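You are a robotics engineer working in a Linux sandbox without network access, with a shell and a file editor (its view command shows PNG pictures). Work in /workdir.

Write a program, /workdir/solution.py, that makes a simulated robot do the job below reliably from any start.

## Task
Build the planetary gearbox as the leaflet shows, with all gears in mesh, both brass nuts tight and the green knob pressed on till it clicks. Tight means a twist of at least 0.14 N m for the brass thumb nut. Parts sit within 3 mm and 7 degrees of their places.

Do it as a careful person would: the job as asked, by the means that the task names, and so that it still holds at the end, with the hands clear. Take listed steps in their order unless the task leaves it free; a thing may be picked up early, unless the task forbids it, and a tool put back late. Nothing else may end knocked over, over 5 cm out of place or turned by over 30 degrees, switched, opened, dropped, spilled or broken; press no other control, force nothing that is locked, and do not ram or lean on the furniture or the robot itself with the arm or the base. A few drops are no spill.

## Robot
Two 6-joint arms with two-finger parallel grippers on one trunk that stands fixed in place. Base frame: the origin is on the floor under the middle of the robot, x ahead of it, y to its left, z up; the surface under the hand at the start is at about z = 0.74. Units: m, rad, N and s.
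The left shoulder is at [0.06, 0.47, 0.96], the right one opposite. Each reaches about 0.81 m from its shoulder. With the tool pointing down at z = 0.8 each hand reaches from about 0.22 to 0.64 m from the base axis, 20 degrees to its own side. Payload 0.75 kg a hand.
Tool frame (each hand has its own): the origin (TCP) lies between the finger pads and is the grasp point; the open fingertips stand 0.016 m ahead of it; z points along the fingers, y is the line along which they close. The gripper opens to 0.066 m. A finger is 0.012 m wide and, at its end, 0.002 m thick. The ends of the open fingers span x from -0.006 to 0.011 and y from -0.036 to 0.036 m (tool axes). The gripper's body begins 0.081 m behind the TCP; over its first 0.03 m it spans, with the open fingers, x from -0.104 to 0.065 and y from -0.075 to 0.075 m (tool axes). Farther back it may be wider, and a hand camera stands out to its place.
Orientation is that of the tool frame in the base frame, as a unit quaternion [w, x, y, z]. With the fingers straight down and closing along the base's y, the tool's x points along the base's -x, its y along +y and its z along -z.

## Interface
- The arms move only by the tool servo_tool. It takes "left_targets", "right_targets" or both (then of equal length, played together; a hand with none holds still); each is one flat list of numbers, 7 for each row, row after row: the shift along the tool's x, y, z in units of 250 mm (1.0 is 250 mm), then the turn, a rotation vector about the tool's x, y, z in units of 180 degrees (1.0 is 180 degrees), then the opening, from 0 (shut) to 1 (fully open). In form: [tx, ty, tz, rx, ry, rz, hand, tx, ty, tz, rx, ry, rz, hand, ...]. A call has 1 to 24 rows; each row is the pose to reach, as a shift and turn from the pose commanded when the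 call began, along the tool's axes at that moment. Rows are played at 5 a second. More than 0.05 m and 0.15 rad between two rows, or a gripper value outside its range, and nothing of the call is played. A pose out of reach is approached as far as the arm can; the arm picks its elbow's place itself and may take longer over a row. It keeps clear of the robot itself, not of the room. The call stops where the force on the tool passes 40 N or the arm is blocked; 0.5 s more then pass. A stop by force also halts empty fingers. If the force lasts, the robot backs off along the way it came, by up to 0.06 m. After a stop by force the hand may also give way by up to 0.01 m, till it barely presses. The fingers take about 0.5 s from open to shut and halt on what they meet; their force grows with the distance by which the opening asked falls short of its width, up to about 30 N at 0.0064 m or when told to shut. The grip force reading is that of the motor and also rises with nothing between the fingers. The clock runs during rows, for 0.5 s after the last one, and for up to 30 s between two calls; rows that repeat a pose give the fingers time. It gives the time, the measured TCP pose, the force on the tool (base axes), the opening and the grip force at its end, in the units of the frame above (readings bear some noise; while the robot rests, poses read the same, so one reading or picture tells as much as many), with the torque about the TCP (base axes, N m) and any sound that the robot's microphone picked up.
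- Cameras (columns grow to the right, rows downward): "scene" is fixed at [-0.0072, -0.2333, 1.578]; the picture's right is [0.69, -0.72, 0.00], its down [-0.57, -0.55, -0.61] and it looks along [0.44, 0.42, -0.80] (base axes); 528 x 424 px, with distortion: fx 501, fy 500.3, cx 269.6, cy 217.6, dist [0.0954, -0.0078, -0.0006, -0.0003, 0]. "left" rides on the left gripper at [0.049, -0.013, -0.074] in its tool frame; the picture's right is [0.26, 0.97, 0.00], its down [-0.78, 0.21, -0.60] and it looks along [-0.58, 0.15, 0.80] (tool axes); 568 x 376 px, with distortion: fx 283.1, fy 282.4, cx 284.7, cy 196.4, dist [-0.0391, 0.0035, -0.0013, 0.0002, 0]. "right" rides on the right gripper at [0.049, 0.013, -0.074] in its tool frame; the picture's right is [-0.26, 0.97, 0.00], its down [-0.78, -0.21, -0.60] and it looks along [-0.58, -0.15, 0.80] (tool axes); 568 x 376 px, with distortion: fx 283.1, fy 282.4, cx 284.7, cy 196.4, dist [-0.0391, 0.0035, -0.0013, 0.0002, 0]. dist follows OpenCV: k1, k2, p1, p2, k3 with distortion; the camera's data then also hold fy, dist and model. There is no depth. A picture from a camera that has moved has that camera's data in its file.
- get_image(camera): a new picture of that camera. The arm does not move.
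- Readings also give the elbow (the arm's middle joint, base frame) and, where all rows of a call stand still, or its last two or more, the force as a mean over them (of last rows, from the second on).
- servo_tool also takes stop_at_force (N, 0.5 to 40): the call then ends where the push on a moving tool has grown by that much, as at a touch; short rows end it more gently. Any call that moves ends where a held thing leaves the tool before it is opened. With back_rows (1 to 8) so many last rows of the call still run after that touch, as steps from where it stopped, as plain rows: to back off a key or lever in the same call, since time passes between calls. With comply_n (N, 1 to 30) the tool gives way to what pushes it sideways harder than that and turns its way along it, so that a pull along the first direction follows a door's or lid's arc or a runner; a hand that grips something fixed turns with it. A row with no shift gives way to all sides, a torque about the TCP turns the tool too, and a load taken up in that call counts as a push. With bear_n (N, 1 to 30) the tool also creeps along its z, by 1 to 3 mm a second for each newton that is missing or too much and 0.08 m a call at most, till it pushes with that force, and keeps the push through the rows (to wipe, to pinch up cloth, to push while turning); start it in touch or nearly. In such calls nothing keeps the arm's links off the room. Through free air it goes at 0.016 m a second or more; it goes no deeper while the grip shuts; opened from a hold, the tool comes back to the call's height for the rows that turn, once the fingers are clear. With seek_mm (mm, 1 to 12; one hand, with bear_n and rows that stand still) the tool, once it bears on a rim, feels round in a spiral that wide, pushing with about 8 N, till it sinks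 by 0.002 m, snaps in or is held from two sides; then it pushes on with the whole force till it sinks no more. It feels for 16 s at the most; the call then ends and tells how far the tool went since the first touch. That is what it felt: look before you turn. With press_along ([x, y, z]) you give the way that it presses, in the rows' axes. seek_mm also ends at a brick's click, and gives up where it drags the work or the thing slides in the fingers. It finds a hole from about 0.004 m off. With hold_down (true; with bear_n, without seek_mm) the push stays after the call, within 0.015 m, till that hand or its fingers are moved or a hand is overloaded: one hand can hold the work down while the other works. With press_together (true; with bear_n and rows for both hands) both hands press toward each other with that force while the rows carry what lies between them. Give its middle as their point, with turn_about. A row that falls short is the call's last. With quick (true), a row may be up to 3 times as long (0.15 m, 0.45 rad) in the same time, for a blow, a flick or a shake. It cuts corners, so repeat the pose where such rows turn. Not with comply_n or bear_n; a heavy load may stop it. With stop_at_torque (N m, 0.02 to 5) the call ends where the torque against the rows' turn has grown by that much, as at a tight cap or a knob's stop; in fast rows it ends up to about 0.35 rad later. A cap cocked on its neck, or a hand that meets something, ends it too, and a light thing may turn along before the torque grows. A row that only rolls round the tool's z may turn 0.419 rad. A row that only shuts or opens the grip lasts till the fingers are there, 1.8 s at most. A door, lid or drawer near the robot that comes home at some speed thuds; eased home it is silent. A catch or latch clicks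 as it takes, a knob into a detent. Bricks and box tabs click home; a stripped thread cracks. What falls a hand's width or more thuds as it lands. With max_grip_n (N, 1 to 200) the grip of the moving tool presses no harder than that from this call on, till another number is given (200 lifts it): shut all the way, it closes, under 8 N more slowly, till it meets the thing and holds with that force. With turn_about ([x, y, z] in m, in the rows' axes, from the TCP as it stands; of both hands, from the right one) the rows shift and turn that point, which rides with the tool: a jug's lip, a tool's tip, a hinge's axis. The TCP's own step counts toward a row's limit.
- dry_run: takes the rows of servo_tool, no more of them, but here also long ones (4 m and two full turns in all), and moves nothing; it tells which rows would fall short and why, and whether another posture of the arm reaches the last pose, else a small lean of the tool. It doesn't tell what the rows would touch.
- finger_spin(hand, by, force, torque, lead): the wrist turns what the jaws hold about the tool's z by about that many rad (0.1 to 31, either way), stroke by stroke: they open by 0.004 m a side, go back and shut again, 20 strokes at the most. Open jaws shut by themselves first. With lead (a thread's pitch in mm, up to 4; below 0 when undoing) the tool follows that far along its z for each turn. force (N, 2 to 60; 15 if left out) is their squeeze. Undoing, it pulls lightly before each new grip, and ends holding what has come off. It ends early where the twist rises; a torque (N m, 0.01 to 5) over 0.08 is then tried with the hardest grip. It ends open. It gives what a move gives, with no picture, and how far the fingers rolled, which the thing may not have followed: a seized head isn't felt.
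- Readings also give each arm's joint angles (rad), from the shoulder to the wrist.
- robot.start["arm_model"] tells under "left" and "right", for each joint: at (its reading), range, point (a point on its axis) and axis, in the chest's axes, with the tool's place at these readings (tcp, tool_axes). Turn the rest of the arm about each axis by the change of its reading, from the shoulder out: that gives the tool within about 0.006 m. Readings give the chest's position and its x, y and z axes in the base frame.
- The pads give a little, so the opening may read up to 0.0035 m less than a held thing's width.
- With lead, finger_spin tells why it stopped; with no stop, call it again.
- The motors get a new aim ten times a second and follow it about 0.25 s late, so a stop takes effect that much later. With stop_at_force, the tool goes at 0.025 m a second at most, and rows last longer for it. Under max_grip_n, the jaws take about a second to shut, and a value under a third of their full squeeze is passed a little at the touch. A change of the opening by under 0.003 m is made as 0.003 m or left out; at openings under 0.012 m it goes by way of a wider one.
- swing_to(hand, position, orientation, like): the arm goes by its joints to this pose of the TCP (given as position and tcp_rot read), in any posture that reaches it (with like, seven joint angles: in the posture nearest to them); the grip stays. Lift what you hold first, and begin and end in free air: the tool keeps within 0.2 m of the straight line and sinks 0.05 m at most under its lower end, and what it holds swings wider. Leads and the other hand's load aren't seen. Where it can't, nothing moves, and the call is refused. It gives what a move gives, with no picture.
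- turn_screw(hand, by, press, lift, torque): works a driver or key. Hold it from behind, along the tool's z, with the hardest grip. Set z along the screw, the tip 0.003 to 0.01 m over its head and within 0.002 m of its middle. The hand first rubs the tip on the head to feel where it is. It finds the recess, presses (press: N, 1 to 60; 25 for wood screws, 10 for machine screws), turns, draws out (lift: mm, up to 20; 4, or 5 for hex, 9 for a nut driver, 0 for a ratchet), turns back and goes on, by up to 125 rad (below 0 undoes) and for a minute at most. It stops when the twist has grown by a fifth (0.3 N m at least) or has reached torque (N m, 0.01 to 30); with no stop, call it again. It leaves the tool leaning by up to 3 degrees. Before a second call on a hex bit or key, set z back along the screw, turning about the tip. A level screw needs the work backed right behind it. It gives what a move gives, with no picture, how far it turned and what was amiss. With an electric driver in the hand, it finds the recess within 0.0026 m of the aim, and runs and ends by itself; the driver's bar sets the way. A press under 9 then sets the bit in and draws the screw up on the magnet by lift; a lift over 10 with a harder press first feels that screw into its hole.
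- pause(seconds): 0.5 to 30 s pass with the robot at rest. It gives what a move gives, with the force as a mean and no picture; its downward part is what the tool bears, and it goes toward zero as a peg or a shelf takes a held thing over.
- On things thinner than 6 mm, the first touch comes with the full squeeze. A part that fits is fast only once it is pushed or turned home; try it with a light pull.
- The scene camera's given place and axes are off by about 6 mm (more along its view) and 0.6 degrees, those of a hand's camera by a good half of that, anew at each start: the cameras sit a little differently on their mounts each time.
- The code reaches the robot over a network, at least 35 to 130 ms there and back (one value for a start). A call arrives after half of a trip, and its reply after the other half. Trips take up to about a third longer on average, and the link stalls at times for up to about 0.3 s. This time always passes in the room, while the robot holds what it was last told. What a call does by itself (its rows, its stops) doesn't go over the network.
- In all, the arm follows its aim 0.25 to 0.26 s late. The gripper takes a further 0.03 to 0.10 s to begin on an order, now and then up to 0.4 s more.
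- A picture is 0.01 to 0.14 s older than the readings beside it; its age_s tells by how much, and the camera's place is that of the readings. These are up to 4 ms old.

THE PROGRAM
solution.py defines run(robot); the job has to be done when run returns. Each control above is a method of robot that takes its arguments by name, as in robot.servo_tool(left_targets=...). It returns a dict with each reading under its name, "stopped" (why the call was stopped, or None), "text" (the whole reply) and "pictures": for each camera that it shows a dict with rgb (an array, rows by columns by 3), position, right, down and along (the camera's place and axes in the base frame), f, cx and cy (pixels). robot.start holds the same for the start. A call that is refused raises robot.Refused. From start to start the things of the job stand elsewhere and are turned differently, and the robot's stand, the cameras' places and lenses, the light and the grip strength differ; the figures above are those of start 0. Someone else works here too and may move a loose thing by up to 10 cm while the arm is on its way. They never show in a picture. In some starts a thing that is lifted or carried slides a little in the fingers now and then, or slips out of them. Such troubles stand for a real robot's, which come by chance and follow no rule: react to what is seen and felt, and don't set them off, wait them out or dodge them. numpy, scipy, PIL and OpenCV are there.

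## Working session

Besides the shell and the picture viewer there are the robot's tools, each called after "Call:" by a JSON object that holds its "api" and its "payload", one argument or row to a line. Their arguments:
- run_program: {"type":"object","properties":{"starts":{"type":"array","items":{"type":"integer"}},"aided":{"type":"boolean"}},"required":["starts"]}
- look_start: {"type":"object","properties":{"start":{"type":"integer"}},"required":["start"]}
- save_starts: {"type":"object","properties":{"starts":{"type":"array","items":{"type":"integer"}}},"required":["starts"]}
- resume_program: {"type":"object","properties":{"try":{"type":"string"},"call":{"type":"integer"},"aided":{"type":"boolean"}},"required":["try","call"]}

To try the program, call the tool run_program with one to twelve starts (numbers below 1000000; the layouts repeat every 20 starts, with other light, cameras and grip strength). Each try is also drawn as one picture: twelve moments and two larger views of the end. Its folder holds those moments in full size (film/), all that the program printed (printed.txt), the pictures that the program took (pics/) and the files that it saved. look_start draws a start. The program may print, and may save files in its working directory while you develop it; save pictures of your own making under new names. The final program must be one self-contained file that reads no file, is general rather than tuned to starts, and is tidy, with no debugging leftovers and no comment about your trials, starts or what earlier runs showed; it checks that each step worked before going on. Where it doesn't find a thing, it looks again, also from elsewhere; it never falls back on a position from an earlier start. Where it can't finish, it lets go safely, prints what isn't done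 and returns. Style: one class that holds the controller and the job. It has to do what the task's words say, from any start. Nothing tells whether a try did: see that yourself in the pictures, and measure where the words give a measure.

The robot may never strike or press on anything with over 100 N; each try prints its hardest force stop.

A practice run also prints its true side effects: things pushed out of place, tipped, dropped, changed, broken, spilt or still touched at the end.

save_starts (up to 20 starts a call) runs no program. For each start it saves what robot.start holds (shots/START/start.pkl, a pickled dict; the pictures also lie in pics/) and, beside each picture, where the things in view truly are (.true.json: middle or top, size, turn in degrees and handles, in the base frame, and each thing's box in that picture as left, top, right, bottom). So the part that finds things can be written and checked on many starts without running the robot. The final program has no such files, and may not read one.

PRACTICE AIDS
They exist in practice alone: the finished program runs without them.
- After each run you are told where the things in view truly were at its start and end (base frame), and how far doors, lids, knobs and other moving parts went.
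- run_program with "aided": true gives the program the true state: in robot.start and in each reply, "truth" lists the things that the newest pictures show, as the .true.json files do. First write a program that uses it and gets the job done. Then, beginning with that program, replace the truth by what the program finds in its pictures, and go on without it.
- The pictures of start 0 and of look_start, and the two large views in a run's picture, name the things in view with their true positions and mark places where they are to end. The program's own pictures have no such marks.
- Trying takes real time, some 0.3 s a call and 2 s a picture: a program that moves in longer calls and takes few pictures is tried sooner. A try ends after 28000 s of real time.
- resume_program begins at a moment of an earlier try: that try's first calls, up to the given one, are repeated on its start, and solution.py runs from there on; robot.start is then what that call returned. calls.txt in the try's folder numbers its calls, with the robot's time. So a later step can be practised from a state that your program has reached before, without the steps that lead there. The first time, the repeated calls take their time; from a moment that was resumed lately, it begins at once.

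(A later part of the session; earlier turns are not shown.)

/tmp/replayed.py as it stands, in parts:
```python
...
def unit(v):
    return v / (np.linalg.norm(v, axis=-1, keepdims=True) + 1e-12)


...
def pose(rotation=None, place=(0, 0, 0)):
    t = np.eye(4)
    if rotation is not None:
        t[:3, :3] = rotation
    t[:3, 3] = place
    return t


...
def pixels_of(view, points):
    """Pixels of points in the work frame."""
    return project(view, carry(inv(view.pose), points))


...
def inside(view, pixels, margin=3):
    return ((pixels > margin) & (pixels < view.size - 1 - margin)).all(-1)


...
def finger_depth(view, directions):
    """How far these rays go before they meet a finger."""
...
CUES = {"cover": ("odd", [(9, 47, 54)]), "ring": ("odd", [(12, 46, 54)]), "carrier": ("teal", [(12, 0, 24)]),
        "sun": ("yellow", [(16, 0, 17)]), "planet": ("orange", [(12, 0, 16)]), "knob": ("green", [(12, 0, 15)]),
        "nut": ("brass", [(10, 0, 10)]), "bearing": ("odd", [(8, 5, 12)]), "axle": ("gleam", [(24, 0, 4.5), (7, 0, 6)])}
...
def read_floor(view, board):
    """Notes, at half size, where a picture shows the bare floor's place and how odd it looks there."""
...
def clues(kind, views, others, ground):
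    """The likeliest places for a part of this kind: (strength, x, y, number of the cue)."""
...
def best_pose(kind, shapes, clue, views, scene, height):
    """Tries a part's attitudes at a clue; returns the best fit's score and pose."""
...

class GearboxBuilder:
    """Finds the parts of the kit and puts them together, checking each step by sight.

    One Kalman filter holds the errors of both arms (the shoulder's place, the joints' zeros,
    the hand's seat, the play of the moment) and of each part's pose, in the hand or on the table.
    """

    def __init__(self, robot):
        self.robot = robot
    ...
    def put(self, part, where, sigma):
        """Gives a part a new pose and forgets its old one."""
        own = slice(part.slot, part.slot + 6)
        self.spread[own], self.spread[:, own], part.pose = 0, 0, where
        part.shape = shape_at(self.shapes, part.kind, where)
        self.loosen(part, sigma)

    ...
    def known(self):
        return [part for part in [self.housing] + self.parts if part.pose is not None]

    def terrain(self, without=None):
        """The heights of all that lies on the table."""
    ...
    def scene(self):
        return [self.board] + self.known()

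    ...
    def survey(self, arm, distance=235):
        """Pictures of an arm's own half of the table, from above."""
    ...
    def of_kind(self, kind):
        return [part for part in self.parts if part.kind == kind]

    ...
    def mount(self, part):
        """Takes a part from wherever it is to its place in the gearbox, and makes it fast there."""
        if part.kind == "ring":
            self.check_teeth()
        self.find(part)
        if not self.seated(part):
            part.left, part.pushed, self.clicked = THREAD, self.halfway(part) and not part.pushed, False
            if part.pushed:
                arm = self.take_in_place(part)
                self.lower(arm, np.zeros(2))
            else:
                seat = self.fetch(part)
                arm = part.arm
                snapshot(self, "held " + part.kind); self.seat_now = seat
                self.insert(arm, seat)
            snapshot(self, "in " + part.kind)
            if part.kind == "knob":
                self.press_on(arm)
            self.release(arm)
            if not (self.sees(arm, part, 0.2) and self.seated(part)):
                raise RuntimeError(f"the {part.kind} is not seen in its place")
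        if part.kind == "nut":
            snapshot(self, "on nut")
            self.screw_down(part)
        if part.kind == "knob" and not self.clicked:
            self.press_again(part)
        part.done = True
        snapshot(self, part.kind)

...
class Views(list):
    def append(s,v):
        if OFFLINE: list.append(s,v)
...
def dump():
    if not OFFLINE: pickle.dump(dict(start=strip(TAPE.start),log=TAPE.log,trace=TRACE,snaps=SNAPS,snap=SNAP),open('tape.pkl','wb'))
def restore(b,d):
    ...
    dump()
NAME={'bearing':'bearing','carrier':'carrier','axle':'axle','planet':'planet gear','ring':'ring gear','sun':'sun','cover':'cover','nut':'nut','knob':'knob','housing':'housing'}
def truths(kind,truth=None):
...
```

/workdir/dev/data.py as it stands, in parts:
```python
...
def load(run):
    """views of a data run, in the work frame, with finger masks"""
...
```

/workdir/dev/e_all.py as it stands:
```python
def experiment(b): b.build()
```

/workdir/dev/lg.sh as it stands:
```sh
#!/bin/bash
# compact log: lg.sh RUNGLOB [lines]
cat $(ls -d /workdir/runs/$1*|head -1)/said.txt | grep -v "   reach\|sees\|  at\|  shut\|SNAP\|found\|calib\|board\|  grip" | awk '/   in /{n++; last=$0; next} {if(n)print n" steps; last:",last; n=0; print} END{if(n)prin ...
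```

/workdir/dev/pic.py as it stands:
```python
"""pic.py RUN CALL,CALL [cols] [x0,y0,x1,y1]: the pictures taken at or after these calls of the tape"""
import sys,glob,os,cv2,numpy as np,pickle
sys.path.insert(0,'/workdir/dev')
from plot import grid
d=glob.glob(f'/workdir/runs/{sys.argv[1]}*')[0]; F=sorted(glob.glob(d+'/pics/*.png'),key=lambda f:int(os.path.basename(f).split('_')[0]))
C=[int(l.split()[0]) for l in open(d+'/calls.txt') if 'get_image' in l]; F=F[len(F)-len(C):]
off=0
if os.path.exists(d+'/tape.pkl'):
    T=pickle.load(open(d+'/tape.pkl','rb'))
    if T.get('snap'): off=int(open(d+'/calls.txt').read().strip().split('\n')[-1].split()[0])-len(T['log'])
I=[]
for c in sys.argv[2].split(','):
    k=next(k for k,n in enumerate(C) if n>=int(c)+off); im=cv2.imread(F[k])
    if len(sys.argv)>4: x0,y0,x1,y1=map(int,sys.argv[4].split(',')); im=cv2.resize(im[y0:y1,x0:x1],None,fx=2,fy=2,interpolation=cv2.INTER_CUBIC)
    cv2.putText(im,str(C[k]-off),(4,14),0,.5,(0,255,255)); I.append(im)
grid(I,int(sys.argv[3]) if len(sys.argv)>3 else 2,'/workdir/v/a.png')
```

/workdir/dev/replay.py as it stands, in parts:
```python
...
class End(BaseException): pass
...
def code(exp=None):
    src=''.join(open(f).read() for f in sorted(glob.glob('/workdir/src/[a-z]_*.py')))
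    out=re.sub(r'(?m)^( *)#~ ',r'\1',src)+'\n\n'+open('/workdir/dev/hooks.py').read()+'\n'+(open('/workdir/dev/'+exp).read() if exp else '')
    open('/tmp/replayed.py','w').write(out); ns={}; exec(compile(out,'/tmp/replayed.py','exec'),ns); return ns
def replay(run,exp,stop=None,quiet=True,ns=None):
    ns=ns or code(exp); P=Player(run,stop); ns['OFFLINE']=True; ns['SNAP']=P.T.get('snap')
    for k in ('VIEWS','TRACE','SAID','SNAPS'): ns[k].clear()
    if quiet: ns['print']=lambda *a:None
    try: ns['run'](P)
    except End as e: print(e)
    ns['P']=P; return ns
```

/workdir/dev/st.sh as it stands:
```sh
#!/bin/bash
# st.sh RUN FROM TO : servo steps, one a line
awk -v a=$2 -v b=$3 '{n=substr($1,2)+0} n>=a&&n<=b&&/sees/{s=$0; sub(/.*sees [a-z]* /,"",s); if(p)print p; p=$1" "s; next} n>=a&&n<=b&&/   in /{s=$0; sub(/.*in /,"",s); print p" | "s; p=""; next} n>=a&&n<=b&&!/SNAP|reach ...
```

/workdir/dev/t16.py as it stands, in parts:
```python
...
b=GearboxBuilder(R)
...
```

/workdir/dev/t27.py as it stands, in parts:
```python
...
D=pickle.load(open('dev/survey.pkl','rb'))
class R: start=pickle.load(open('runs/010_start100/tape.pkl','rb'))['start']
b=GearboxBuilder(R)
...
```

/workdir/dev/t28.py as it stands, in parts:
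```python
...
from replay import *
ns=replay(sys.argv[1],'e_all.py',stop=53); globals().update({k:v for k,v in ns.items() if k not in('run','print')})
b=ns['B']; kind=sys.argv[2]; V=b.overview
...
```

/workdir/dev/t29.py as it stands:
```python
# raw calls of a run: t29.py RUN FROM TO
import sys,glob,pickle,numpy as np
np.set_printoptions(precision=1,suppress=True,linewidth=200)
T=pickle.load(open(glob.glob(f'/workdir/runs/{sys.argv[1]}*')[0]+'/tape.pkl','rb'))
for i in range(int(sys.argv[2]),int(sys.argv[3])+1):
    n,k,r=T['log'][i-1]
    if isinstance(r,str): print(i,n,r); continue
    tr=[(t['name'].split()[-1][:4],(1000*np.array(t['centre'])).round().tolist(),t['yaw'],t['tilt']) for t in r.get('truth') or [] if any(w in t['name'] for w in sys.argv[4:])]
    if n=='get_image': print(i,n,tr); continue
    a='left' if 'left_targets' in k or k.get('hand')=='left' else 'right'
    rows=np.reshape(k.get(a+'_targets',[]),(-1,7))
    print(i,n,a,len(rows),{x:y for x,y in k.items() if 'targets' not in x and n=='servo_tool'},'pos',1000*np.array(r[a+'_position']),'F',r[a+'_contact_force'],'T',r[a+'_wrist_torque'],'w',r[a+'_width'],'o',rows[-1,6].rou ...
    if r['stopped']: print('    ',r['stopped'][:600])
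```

```bash
cd /workdir; dev/st.sh 035_start107 938 955 | cut -c1-150; dev/st.sh 035_start107 1186 1222| cut -c1-150; echo; dev/lg.sh 035_start107 300 | head -12; echo; dev/lg.sh 035_start102 300 | grep -A14 -B6 "TROUBLE"; echo; dev/lg.sh 035_start109 300 | head -50;  grep found runs/035_start109/said.txt | cut -c1-150
```

```text
[940] 0.62 92 [-0.2 0.7 0.3] [1. 61. 59.] 7/0
[940] left 0.79 5.91 6.76 0.00 [-0.2 0.7 0.3] [1. 61. 59.] 7/0
[940] == screw left 126 -35.00
[945] 0.18 118 [0.2 0.4 -3.3] [1. 61. 59.] 0/0
[945] TROUBLE the nut is not on its stud
[950] inspect nut [0.61 0.33 0.63 0.62] [-0.1 0.3 0.6] [1. 61. 59.] 4/0
[950] left 0.18 6.14 4.35 0.00 [-0.1 0.3 0.6] [1. 61. 59.] 4/0
[950] == screw left 126 -35.00
[1187] 0.45 107 [-0.4 -1.6 -1.4] [1. -61. 59.] 6/0
[1187] left 0.76 4.10 6.37 0.00 [-0.4 -1.6 -1.4] [1. -61. 59.] 6/0
[1187] == screw left 48 -40.00
[1188] STOP right stopped in row 3 (right hand): the force on the tool passed its limit at 40 N (the reading [0.77 1.01 0.72 -0.21 0.85 -2.8] []
[1195] 0.23 127 [-0.4 -0.8 -3.1] [1. -61. 59.] 0/0
[1205] stroke 48 19.40 0.13 [-0.7 -0.1 -0.3] 7.60 2.41 [0. -62. 59.] yaw -66.0 0
[1208] 0.15 125 [0.1 0.3 -3.1] [0. -62. 59.] 0/0
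[1208] TROUBLE the nut is not on its stud
[1216] inspect nut [0.49 0.52 0.51 0.14] [-0.5 0.2 1.1] [0. -62. 59.] 3/0
[1216] left 0.32 6.58 2.58 0.00 [-0.5 0.2 1.1] [0. -62. 59.] 3/0
[1216] == screw left 48 -40.00

[57] inspect bearing [0.31 0.34] err [-57.2 44.3 1.2] true [ 12. 101. 4.] tilt 4/0
[57] == bearing left 25.00 0.81 True [ 0.07 -0.63 5.14]
[61] TROUBLE the bearing is not where it was
[66] inspect bearing [0.01 0.06] err [-57. 44.7 10.2] true [ 12. 101. 4.] tilt 89/0
[78] inspect bearing [0.61 0.64 0.19] err [ 0.5 -0.3 -0.4] true [ 12. 101. 4.] tilt 2/0
[78] == bearing left 25.00 0.87 True [ 0.06 -0.63 5.14]
[90] place 1.16 True [-0. -0.13 9. ] 24.40
8 steps; last: [111] in [-0.41 -0.03] 3.11 -0.00 tilt 1.23 F 2.39 3
[115] left 0.41 2.65 1.85 0.00 err [0.8 0. 2.6] true [ 0. 0. 10.] tilt 2/0
[119] inspect carrier [0.64 0.66] err [-2.1 12.6 -3.5] true [-112. 329. 0.] tilt 19/19
[119] == carrier left 1.25 0.32 True [ -8.57 -14.85 9.65]
[130] place 0.18 True [ 0.41 -0.09 8.48] 21.57

[446] == ring left 15.00 0.26 True [-48.46 4.89 4.59]
[458] place 0.15 True [ 0.21 -0.45 25.98] 15.44
19 steps; last: [499] in [-0.57 0.48] 0.97 0.11 tilt 0.69 F 2.61 3
[503] left 0.46 -0.35 0.27 0.11 err [-0.7 0.6 -0.3] true [ 1. -1. 31.] tilt 0/0
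[508] inspect sun [0.33 0.35 0.3 ] err [0.5 0.7 2.1] true [ -48. -390. 1.] tilt 115/117
[508] == sun right -40.13 4.25 False [ 0.42 -2.38 29.35]
[514] TROUBLE the fingers do not get round the sun
[520] inspect sun [0.36 0.35 0.13] err [0. 0.2 1.6] true [ -47. -388. 1.] tilt 116/117
[520] == sun right 36.45 4.40 False [ 0.43 -2.42 29.57]
[533] place 4.19 False [-96. -83.15 3.21] -53.74
[549] inspect sun [0.64 0.65] err [-0.1 -0.6 -0.4] true [-98. -71. 22.] tilt 29/30
[549] == sun left -4.00 0.40 True [-0.36 0.99 27.73]
[562] place 0.23 True [ 0.16 -0.17 18. ] 27.01
18 steps; last: [601] in [-0.57 0.34] 0.46 0.15 tilt 0.72 F 4.65 1
[605] left 0.26 -0.21 1.19 0.43 err [-0.7 0.3 -0.2] true [ 1. -1. 40.] tilt 1/0
[612] inspect cover [0.74 0.77 0.08] err [ 0.2 -0. 0.2] true [ 83. -221. 6.] tilt 0/0
[612] == cover right -25.00 1.60 True [-1.05 -1.05 7.83]
[625] place 0.91 True [ 0.37 -0.41 41.02] -24.80
15 steps; last: [658] in [ 0.02 -0.27] 0.24 -0.03 tilt 0.23 F 1.23 0
[662] left 0.19 0.04 0.09 0.19 err [-0.5 0. 0.6] true [ 1. 0. 44.] tilt 0/0
[666] inspect nut [0.54 0.59] err [ 0.4 -0.4 1.7] true [-149. -223. -6.] tilt 6/0

[57] inspect axle [0.08 0.14 0.09 0.06] err [90.2 28.1 -1.2] true [ 21. 289. 12.] tilt 4/0
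[61] inspect axle [0.03 0.14 0.05 0. ] err [90. 30.2 -0.8] true [ 21. 289. 12.] tilt 1/0
[65] inspect bearing [0.59 0.61] err [-0. 0. -0.2] true [-64. 311. 4.] tilt 1/0
[65] == bearing left 10.00 0.29 True [-0.24 -0.09 5.02]
[78] place 0.17 True [-0.03 -0.17 9.01] 9.41
11 steps; last: [102] in [-0.14 0.46] 0.68 -0.00 tilt 2.05 F 4.08 3
[106] left 0.56 0.94 3.17 0.00 err [ 1.1 -0.7 0.9] true [ 0. 0. 10.] tilt 3/0
[110] inspect carrier [0.59 0.62 0.62] err [ 0.1 -0. -0.3] true [-55. 238. 10.] tilt 8/8
[110] == carrier left 15.03 0.26 True [ -8.68 -15.03 9.59]
[124] place 0.17 True [ 0.89 -0.28 8.44] 7.02
9 steps; last: [145] in [-0.28 0.5 ] 0.50 -0.00 tilt 0.75 F 4.39 2
[149] left 0.24 -0.25 0.82 0.00 err [10.9 6.9 0.2] true [-7. -1. 15.] tilt 1/0
[153] inspect axle [0.59 0.6 0.08 0.03] err [ 0.2 0.2 -0.5] true [ 21. 289. 12.] tilt 2/0
[153] == axle left 15.00 0.26 True [-0.33 -0.56 14.59]
[164] place 0.15 True [14.98 25.52 17.42] 14.96
7 steps; last: [181] in [-0.65 -0.44] -0.70 -0.00 tilt 1.33 F 0.38 0
[185] left 0.28 -2.38 1.32 0.00 err [ 0.1 -0.2 -2.4] true [15. 25. 28.] tilt 1/0
[190] inspect axle [0.44 0.53 0.09] err [-0.7 0.4 -0.6] true [-140. 301. 0.] tilt 2/0
[190] == axle left 20.00 0.28 True [-0.77 0.37 14.65]
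[201] place 0.17 True [-30.27 -0.21 17.5 ] 20.19
8 steps; last: [220] in [-0.87 0.41] -0.98 -0.01 tilt 1.62 F -1.11 0
[224] left 0.98 -2.36 2.44 0.00 err [-0.1 -0.7 -2.4] true [-29. 1. 28.] tilt 3/0
[236] inspect axle [0.01 0.03 0.01 0. ] err [172.8 63.6 19. ] true [-153. 192. -7.] tilt 0/91
[240] inspect axle [0.03 0.06 0.06] err [ 17.4 110.1 7.1] true [-153. 192. -7.] tilt 1/91
[244] inspect axle [0.07 0.03 0.03] err [ 83.9 118.8 19.1] true [-153. 192. -7.] tilt 5/91
[309] inspect axle [0. 0.08 0.06 0.02] err [106.6 85.6 -15.7] true [16. 25. 28.] tilt 2/0
[313] inspect axle [0. 0.12 0.09 0.06] err [ 60.6 105.5 -12.7] true [16. 25. 28.] tilt 89/0
[313] TROUBLE the axle is nowhere to be seen
[326] inspect axle [0.21 0.28 0.19 0.13] err [-2.3 2.6 6.4] true [-153. 192. -7.] tilt 4/91
[332] inspect axle [0.05 0.12 0.09 0.06] err [ 72.5 117.1 -16.1] true [16. 25. 28.] tilt 0/0
[336] inspect axle [0.03 0.39 0.13 0.05] err [ 0.3 -0.6 -0.4] true [-153. 192. -7.] tilt 89/91
[336] == axle left 35.02 6.41 False [-2.05 -0. 18.43]
[348] place 4.07 False [-24. 96. 1.] -54.52
[362] inspect axle [0.59 0.61 0.08 0.03] err [-0.4 -0.1 -0.7] true [-24. 98. 12.] tilt 2/180
[362] == axle left 15.00 0.26 True [-0.27 -0.59 14.59]
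[375] place 0.15 True [ 14.01 -27.25 17.82] 15.28
7 steps; last: [393] in [1.1 1.44] -0.61 -0.01 tilt 2.16 F -0.32 0
[397] left 0.96 -2.40 2.13 0.00 err [ 0.4 -0.7 -2.1] true [ 14. -26. 28.] tilt 2/180
[405] inspect planet [0.54 0.55] err [0. 0.1 0.6] true [ -55. -223. 7.] tilt 1/0
[405] == planet right 15.00 0.26 True [-0.32 0.56 5.59]
[418] place 0.16 True [-29.79 0.31 26.21] 14.75
12 steps; last: [446] in [ 0.41 -0.09] 0.60 -0.52 tilt 0.25 F -1.56 0
[450] left 0.86 0.13 1.39 0.90 err [ 0.5 -0.5 0.3] true [-31. -1. 31.] tilt 1/0
[454] inspect planet [0.57 0.6 ] err [-0.1 -0.1 0.7] true [ -35. -120. 7.] tilt 0/0
[454] == planet right 15.00 0.26 True [ 0.65 -0. 5.59]
[466] place 0.16 True [ 15.47 -26.07 26.22] 14.08
10 steps; last: [490] in [-0.75 0.16] -0.32 3.09 tilt 0.89 F -0.48 0
[494] left 1.01 -0.79 1.81 1.53 err [-0.2 0. -0.6] true [ 16. -26. 31.] tilt 2/0
[498] inspect planet [0.51 0.52] err [-0.5 -0.5 0.8] true [-154. -154. -5.] tilt 1/0
[498] == planet right 25.00 0.49 True [-0.91 0.53 5.73]
[53] found cover 0.72 err [ 0.2 -0.1  0.5] true [  90. -244.    6.] tilt 0/0
[53] found ring 0.63 err [0.1 0.  0. ] true [ 62. 195.   7.] tilt 0/0
[53] found carrier 0.69 err [-0.4  1.2 -1.3] true [-55. 238.  10.] tilt 0/8
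[53] found sun 0.43 err [-0.1 -0.6  0.6] true [-107. -378.    5.] tilt 90/90
[53] found planet 0.66 err [-0.1 -0.3  0. ] true [ -55. -223.    7.] tilt 0/0
[53] found planet 0.62 err [ 0.1 -0.1  0. ] true [ -35. -120.    7.] tilt 0/0
[53] found planet 0.60 err [-0.2 -0.7  0. ] true [-154. -154.   -5.] tilt 0/0
[53] found knob 0.73 err [ 0.6 -0.7  0.1] true [-109. -216.    7.] tilt 0/0
[53] found nut 0.64 err [ 0.2 -0.9  0.5] true [-122. -109.    6.] tilt 0/0
[53] found nut 0.60 err [ 0.1 -0.8  0.5] true [-142. -261.   -6.] tilt 0/0
[53] found bearing 0.65 err [-0.5  0.4  0. ] true [-64. 311.   4.] tilt 0/0
[53] found axle 0.55 err [ 0.1 -0.1 -0. ] true [ 21. 289.  12.] tilt 0/0
[53] found axle 0.52 err [ 12.9 109.2   7. ] true [-153.  192.   -7.] tilt 0/91
[53] found axle 0.20 err [89.8 25.9  0.2] true [ 21. 289.  12.] tilt 0/0
[61] SNAP found
```

```bash
cd /workdir; cat > dev/mksurv.py <<'EOF'
# cache the overview of runs: mksurv.py RUN...
from replay import *
for run in sys.argv[1:]:
    ns=code('e_all.py'); G=ns['GearboxBuilder']
    def stop(self,*a,**k): raise End('survey')
    G.candidates=stop
    ns=replay(run,'e_all.py',ns=ns); b=ns['B']; ns['snapshot'](b,'x')
    T=[]
    for l in [ns['P'].T['start']]+[l[2] for l in ns['P'].T['log'][:52]]:
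        for t in l.get('truth') or []:
            if not any(u['name']==t['name'] and np.linalg.norm(np.subtract(u['centre'],t['centre']))<.004 for u in T): T.append(t)
    o=[t for t in T if 'board' in t['name']][0]['centre']
    T=[dict(t,at=1000*(np.array(t['centre'])-[*o[:2],.752])) for t in T]
    V=[{k:(x.astype(np.float16) if k=='image' else x) for k,x in vars(v).items() if k not in('arm','sets','scores')} for v in b.overview]
    pickle.dump(dict(views=V,truth=T,snap=ns['SNAPS'][-1][2]),open(f'dev/surv/{run}.pkl','wb')); print(run,len(V),len(T))
EOF
mkdir -p dev/surv; python - <<'EOF'
import pickle
D=pickle.load(open('/workdir/dev/survey.pkl','rb'))
for k,d in D.items(): pickle.dump(d,open(f'/workdir/dev/surv/{k}.pkl','wb')); print(k,len(d['views']),d['views'][0].keys(),d['views'][0]['image'].dtype)
EOF
(python dev/mksurv.py 035_start101 035_start102 035_start103 035_start104 & python dev/mksurv.py 035_start106 035_start107 035_start109 035_start110; wait); df -h /workdir | tail -1
```

```text
010_start100 16 dict_keys(['image', 'gain', 'fingers', 'size', 'dist', 'focal', 'centre', 'pose', 'opening']) float16
010_start101 16 dict_keys(['image', 'gain', 'fingers', 'size', 'dist', 'focal', 'centre', 'pose', 'opening']) float16
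010_start102 16 dict_keys(['image', 'gain', 'fingers', 'size', 'dist', 'focal', 'centre', 'pose', 'opening']) float16
010_start103 16 dict_keys(['image', 'gain', 'fingers', 'size', 'dist', 'focal', 'centre', 'pose', 'opening']) float16
010_start104 16 dict_keys(['image', 'gain', 'fingers', 'size', 'dist', 'focal', 'centre', 'pose', 'opening']) float16
010_start105 16 dict_keys(['image', 'gain', 'fingers', 'size', 'dist', 'focal', 'centre', 'pose', 'opening']) float16
010_start106 16 dict_keys(['image', 'gain', 'fingers', 'size', 'dist', 'focal', 'centre', 'pose', 'opening']) float16
010_start107 16 dict_keys(['image', 'gain', 'fingers', 'size', 'dist', 'focal', 'centre', 'pose', 'opening']) float16
010_start108 16 dict_keys(['image', 'gain', 'fingers', 'size', 'dist', 'focal', 'centre', 'pose', 'opening']) float16
010_start109 16 dict_keys(['image', 'gain', 'fingers', 'size', 'dist', 'focal', 'centre', 'pose', 'opening']) float16
diverged at 53: swing_to for get_image
035_start106 16 17
diverged at 54: swing_to for get_image
035_start107 16 17
diverged at 54: swing_to for get_image
035_start109 16 18
diverged at 54: swing_to for get_image
035_start110 16 17
diverged at 53: swing_to for get_image
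035_start101 16 18
diverged at 54: swing_to for servo_tool
035_start102 16 18
diverged at 54: swing_to for get_image
035_start103 16 18
diverged at 54: swing_to for get_image
035_start104 16 17
/dev/vda        252G  6.3G   75G   8% /
```

```bash
cd /workdir; cat > dev/t31.py <<'EOF'
# lying axles in cached surveys: clue ranks, scores and crops
from replay import *
ns=code(); globals().update({k:v for k,v in ns.items() if k not in('run','print')})
class R: start=pickle.load(open('runs/010_start100/tape.pkl','rb'))['start']
b=GearboxBuilder(R); rows=[]
NM={'bearing':'bearing','carrier':'carrier','axle':'axle','planet':'planet gear','ring':'ring gear','sun':'sun','cover':'cover','nut':'nut','knob':'knob'}
for run in sys.argv[1:]:
    d=pickle.load(open(f'dev/surv/{run}.pkl','rb')); restore(b,d['snap'])
    V=[Record(**dict(v,bare=None)) for v in d['views']]
    for v in V: v.image=v.image.astype(np.float32); read_floor(v,b.board)
    f=f'dev/surv/{run}.poses'
    if os.path.exists(f): P=pickle.load(open(f,'rb'))
    else:
        for kind in CUES:
            if kind!='axle':
                for p,t in zip(b.of_kind(kind),[t for t in d['truth'] if NM[kind] in t['name']]):
                    sc,w=best_pose(kind,b.shapes,(1,*(t['at'][:2]),0),V,b.scene(),b.terrain()); b.put(p,w,np.ones(6))
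        P=[p.pose for p in b.parts]; pickle.dump(P,open(f,'wb'))
    for p,w in zip(b.parts,P):
        p.pose=None
        if w is not None and p.kind!='axle': b.put(p,w,np.ones(6))
    A=[t for t in d['truth'] if 'axle' in t['name']]
    C=clues('axle',V,b.known(),b.ground); line=''
    for c in C[:12]:
        t=min(A,key=lambda t:np.hypot(*(t['at'][:2]-c[1:3]))); dist=np.hypot(*(t['at'][:2]-c[1:3])); ly=45<t['tilt']<135
        sc,w=best_pose('axle',b.shapes,c,V,b.scene(),b.terrain())
        line+=f" {'L' if dist<12 and ly else 'S' if dist<12 else '-'}{c[3]}:{c[0]:.2f}/{sc:.2f}"+(f"(d{dist:.0f})" if dist<12 and ly and c[3] else '')
    print(run,sum(45<t['tilt']<135 for t in A),line)
    for t in A:
        if 45<t['tilt']<135:
            ims=[]
            for v in V:
                uv=pixels_of(v,t['at'][None])
                if inside(v,uv,6)[0] and np.isinf(finger_depth(v,unit(t['at'][None]-v.pose[:3,3])))[0]:
                    ims.append((np.linalg.norm(t['at']-v.pose[:3,3]),cv2.resize(cv2.getRectSubPix(v.image,(56,56),tuple(map(float,uv[0]))),None,fx=3,fy=3)[...,::-1]))
            ims=[i for _,i in sorted(ims,key=lambda x:x[0])][:4]; ims+=[np.zeros((168,168,3))]*(4-len(ims)); im=np.hstack(ims).clip(0,255).astype(np.uint8).copy()
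            cv2.putText(im,run,(2,12),0,.45,(0,255,255)); rows.append(im)
if len(rows)%2: rows.append(rows[0]*0)
cv2.imwrite(f'v/{os.environ.get("OUT","a")}.png',np.vstack([np.hstack(rows[k:k+2]) for k in range(0,len(rows),2)]))
EOF
(OUT=b python dev/t31.py 010_start101 010_start102 010_start106 010_start107 010_start109 & python dev/t31.py 035_start101 035_start102 035_start106 035_start107 035_start109 035_start110; wait); python -c "
import cv2,numpy as np
cv2.imwrite('v/a.png',np.vstack([cv2.imread('v/a.png'),cv2.imread('v/b.png')]))"
```

```text
010_start101 2  S0:0.74/0.56 -0:0.47/0.09 L1:0.36/0.59(d4) L1:0.33/0.56(d4) -1:0.30/0.03 S1:0.26/0.06 -0:0.19/0.32 -0:0.16/0.26 L0:0.16/0.31 -0:0.16/0.09 -1:0.15/0.09 -0:0.14/0.14
010_start102 1  S0:0.80/0.65 S0:0.74/0.62 -1:0.58/0.10 -0:0.40/0.07 L1:0.38/0.48(d5) -0:0.38/0.08 -0:0.35/0.08 -0:0.30/0.09 -0:0.29/0.08 -0:0.29/0.09 -1:0.27/0.04 S1:0.26/0.06
010_start106 1  S0:0.77/0.65 -1:0.56/0.11 -0:0.49/0.07 -0:0.43/0.08 S0:0.36/0.58 -1:0.35/0.09 L1:0.33/0.51(d4) S1:0.33/0.06 -0:0.31/0.05 -1:0.29/0.09 -0:0.27/0.17 -1:0.25/0.03
010_start107 1  S0:0.78/0.61 S0:0.69/0.64 -1:0.60/0.11 -0:0.56/0.15 L1:0.50/0.41(d3) -1:0.37/0.05 L0:0.32/0.34 S1:0.30/0.07 -1:0.28/0.07 -0:0.27/0.11 S1:0.26/0.09 -0:0.20/0.13
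010_start109 1  S0:0.82/0.60 S0:0.67/0.45 -0:0.64/0.10 -1:0.62/0.12 -0:0.42/0.19 -1:0.42/0.10 -0:0.41/0.10 -0:0.39/0.11 -0:0.37/0.11 -0:0.37/0.09 -0:0.37/0.11 L1:0.37/0.59(d4)
035_start101 2  S0:0.76/0.62 -0:0.62/0.11 -1:0.54/0.10 -1:0.45/0.04 L1:0.42/0.57(d1) L1:0.35/0.56(d4) -1:0.34/0.02 -0:0.34/0.16 -0:0.27/0.11 S1:0.26/0.06 -0:0.26/0.08 -1:0.24/0.04
035_start102 1  S0:0.81/0.64 S0:0.74/0.61 -0:0.67/0.06 -1:0.56/0.09 L1:0.37/0.59(d6) -0:0.35/0.08 -0:0.34/0.07 -0:0.31/0.10 -1:0.29/0.02 -0:0.29/0.10 -0:0.28/0.09 S1:0.26/0.07
035_start106 1  S0:0.79/0.59 -0:0.68/0.11 -1:0.59/0.08 S0:0.49/0.55 L1:0.36/0.59(d1) -0:0.35/0.08 -1:0.33/0.03 -0:0.32/0.10 -0:0.32/0.03 -0:0.30/0.05 -0:0.28/0.09 S1:0.27/0.09
035_start107 1  S0:0.76/0.62 S0:0.69/0.63 -1:0.55/0.11 -0:0.53/0.13 L1:0.51/0.40(d3) -1:0.38/0.03 L0:0.30/0.34 S1:0.28/0.08 -0:0.28/0.15 S1:0.27/0.10 -0:0.22/0.22 -1:0.22/0.09
035_start109 1  S0:0.82/0.54 S0:0.71/0.52 -0:0.66/0.08 -1:0.59/0.13 -0:0.40/0.09 -1:0.39/0.11 -0:0.38/0.08 -0:0.38/0.08 -0:0.38/0.18 -0:0.37/0.10 S1:0.37/0.14 -0:0.36/0.12
035_start110 1  S0:0.72/0.52 -1:0.56/0.10 S0:0.45/0.46 -0:0.36/0.11 S1:0.34/0.13 L1:0.31/0.53(d4) -0:0.25/0.18 -1:0.21/0.09 -1:0.21/0.03 -0:0.20/0.12 -1:0.16/0.02 -1:0.16/0.10
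```

View /workdir/v/a.png

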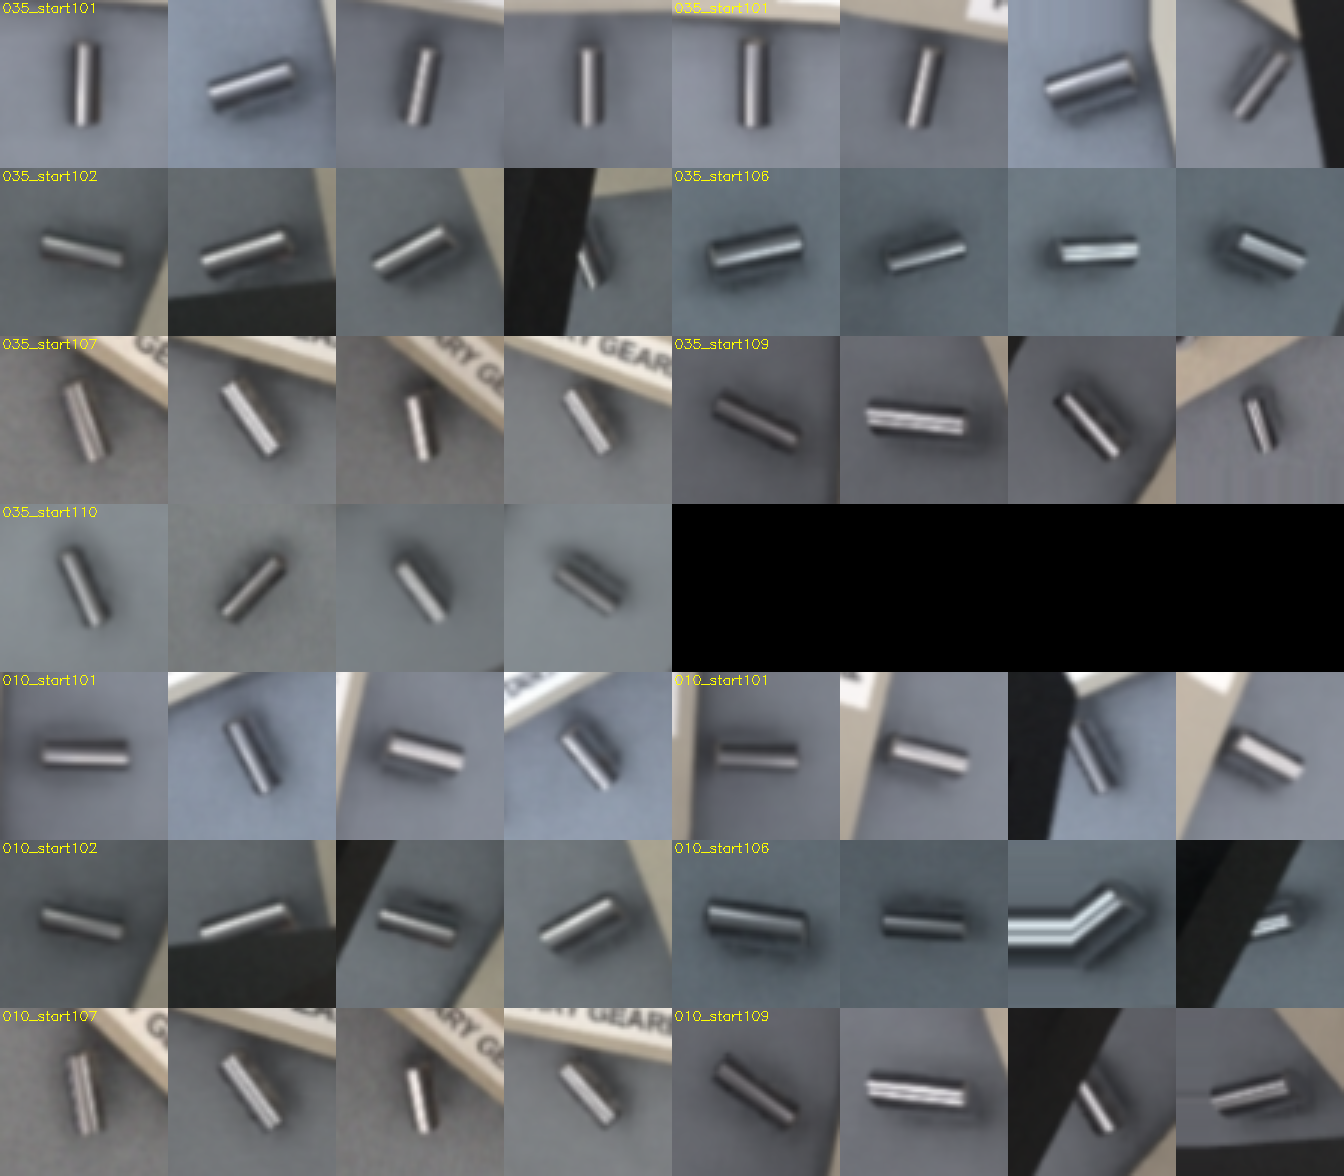

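```bash
cd /workdir; sed -n '/^\[508\]/,/^\[536\]/p' runs/035_start102/said.txt | tr -s ' ' | cut -c1-170; python dev/t29.py 035_start102 508 515 sun | cut -c1-220; python dev/pic.py 035_start102 510,512,514,523,525,530 3; grep -h "  at \[" runs/035*/said.txt | tr -d '[]' | awk '{d=sqrt($3^2+$4^2+$5^2); if(d>1.8) print}'
```

```text
[508] inspect sun [0.33 0.35 0.3 ] err [0.5 0.7 2.1] true [ -48. -390. 1.] tilt 115/117
[508] == sun right -40.13 4.25 False [ 0.42 -2.38 29.35]
[510] sees sun 0.44 314 err [0.5 0.6 0.8] true [ -48. -390. 1.] tilt 118/117
[512] sees sun 0.45 295 err [0.6 0.8 0.6] true [ -48. -390. 1.] tilt 118/117
[513] reach [0.03 0.37] 8.76 6.80
[514] sees sun 0.19 261 err [ 2.3 -1.5 -0.2] true [ -50. -388. 2.] tilt 118/117
[514] at [-5.09 -0.19 -6.5 1.14 -0.35 -1.44]
[514] TROUBLE the fingers do not get round the sun
[514] SNAP trouble
[520] inspect sun [0.36 0.35 0.13] err [0. 0.2 1.6] true [ -47. -388. 1.] tilt 116/117
[520] == sun right 36.45 4.40 False [ 0.43 -2.42 29.57]
[524] sees sun 0.41 157 err [0.2 0.9 2.1] true [ -47. -388. 1.] tilt 113/117
[526] sees sun 0.37 171 err [-0.2 0.9 1.2] true [ -47. -388. 1.] tilt 113/117
[527] reach [-1.65 0.44] 6.96 0.83
[528] reach [-0.88 0.22] 4.22 0.48
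[529] reach [-0.08 -0.24] 0.28 0.89
[530] sees sun 0.37 163 err [-0.1 -0.9 1.5] true [ -47. -386. 1.] tilt 112/117
[530] at [-0.03 0.27 -0.24 -0.26 0.85 -1.25]
[531] shut 10.60 12.00 [-0.6 0.25 -0.19 -0.21 0.58 -1.24]
[533] sees sun 0.45 165 err [0. 0.6 0.8] true [ -44. -386. 29.] tilt 115/116
[533] grip 10.60 [-1.59 0.01 -0.34 0.68 -2.4 0.11]
[533] place 4.19 False [-96. -83.15 3.21] -53.74
[536] sees sun 0.40 135 err [-0.1 -1.9 0.1] true [-95. -71. 42.] tilt 29/31
508 get_image [('gear', [382.0, -320.0, 753.0], 171.0, 117)]
509 servo_tool right 22 {} pos [ 393.  -327.8  802. ] F [4.6, -0.3, 5.7] T [0.1, 0.11, 0.22] w 0.0217 o 0.33 [('gear', [382.0, -320.0, 753.0], 171.0, 117)]
510 get_image [('gear', [382.0, -320.0, 753.0], 171.0, 117)]
511 servo_tool right 6 {} pos [ 391.2 -329.1  782.4] F [5.0, 2.1, 4.8] T [-0.11, 0.0, 0.04] w 0.0217 o 0.33 [('gear', [382.0, -320.0, 753.0], 171.0, 117)]
512 get_image [('gear', [382.0, -320.0, 753.0], 171.0, 117)]
513 servo_tool right 9 {} pos [ 388.8 -328.   776.7] F [-6.6, -1.2, 10.0] T [-0.25, -0.1, -0.18] w 0.0223 o 0.33 [('gear', [380.0, -318.0, 754.0], 167.0, 117)]
514 get_image [('gear', [380.0, -318.0, 754.0], 167.0, 117)]
515 servo_tool right 11 {} pos [ 391.3 -327.8  804.5] F [6.8, -0.2, -11.1] T [-0.29, -0.29, -0.25] w 0.0217 o 0.33 [('gear', [383.0, -318.0, 753.0], 168.0, 117)]
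514   at -5.09 -0.19 -6.5   1.14 -0.35 -1.44
```

```bash
cd /workdir; ls; ls src dev; wc -c src/*.py
```

```text
dev
pics
runs
shots
solution.py
src
start0
summ.py
summ.txt
v
dev:
an1.py
an2.py
ba.py
ba1.pkl
base0.py
base1.py
build.py
cams.pkl
core.py
crops.py
data.py
e_all.py
e_body.py
e_fine.py
e_nut.py
e_nut2.py
e_one.py
e_rep.py
e_seek.py
e_survey.py
e_touch.py
e_two.py
exp1.py
fing.pkl
fing.py
fing2.py
geo0.py
hooks.py
lg.sh
mksurv.py
mkviews.py
mounts.pkl
par.pkl
parts.py
pic.py
plot.py
poses.pkl
replay.py
see.py
show.py
snap.py
st.sh
sub.py
surv
survey.pkl
t1.py
t10.py
t11.py
t12.py
t13.py
t14.py
t15.py
t16.py
t17.py
t18.py
t19.py
t2.py
t20.py
t21.py
t22.py
t23.py
t24.py
t25.py
t26.py
t27.py
t28.py
t29.py
t3.py
t30.py
t31.py
t4.py
t5.py
t6.py
t7.py
t8.py
t9.py
views.pkl
views2.pkl

src:
a_math.py
b_shape.py
c_kit.py
d_see.py
e_hand.py
e_kin.py
e_land.py
e_search.py
e_take.py
f_core.py
g_move.py
h_look.py
i_find.py
i_plan.py
j_hold.py
j_nuts.py
k_job.py
  1900 src/a_math.py
  5614 src/b_shape.py
  3846 src/c_kit.py
 13409 src/d_see.py
  4620 src/e_hand.py
  3746 src/e_kin.py
  1548 src/e_land.py
  9935 src/e_search.py
  4344 src/e_take.py
  9162 src/f_core.py
  8459 src/g_move.py
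  7524 src/h_look.py
  6156 src/i_find.py
  6278 src/i_plan.py
 11279 src/j_hold.py
  5418 src/j_nuts.py
  8543 src/k_job.py
111781 total
```

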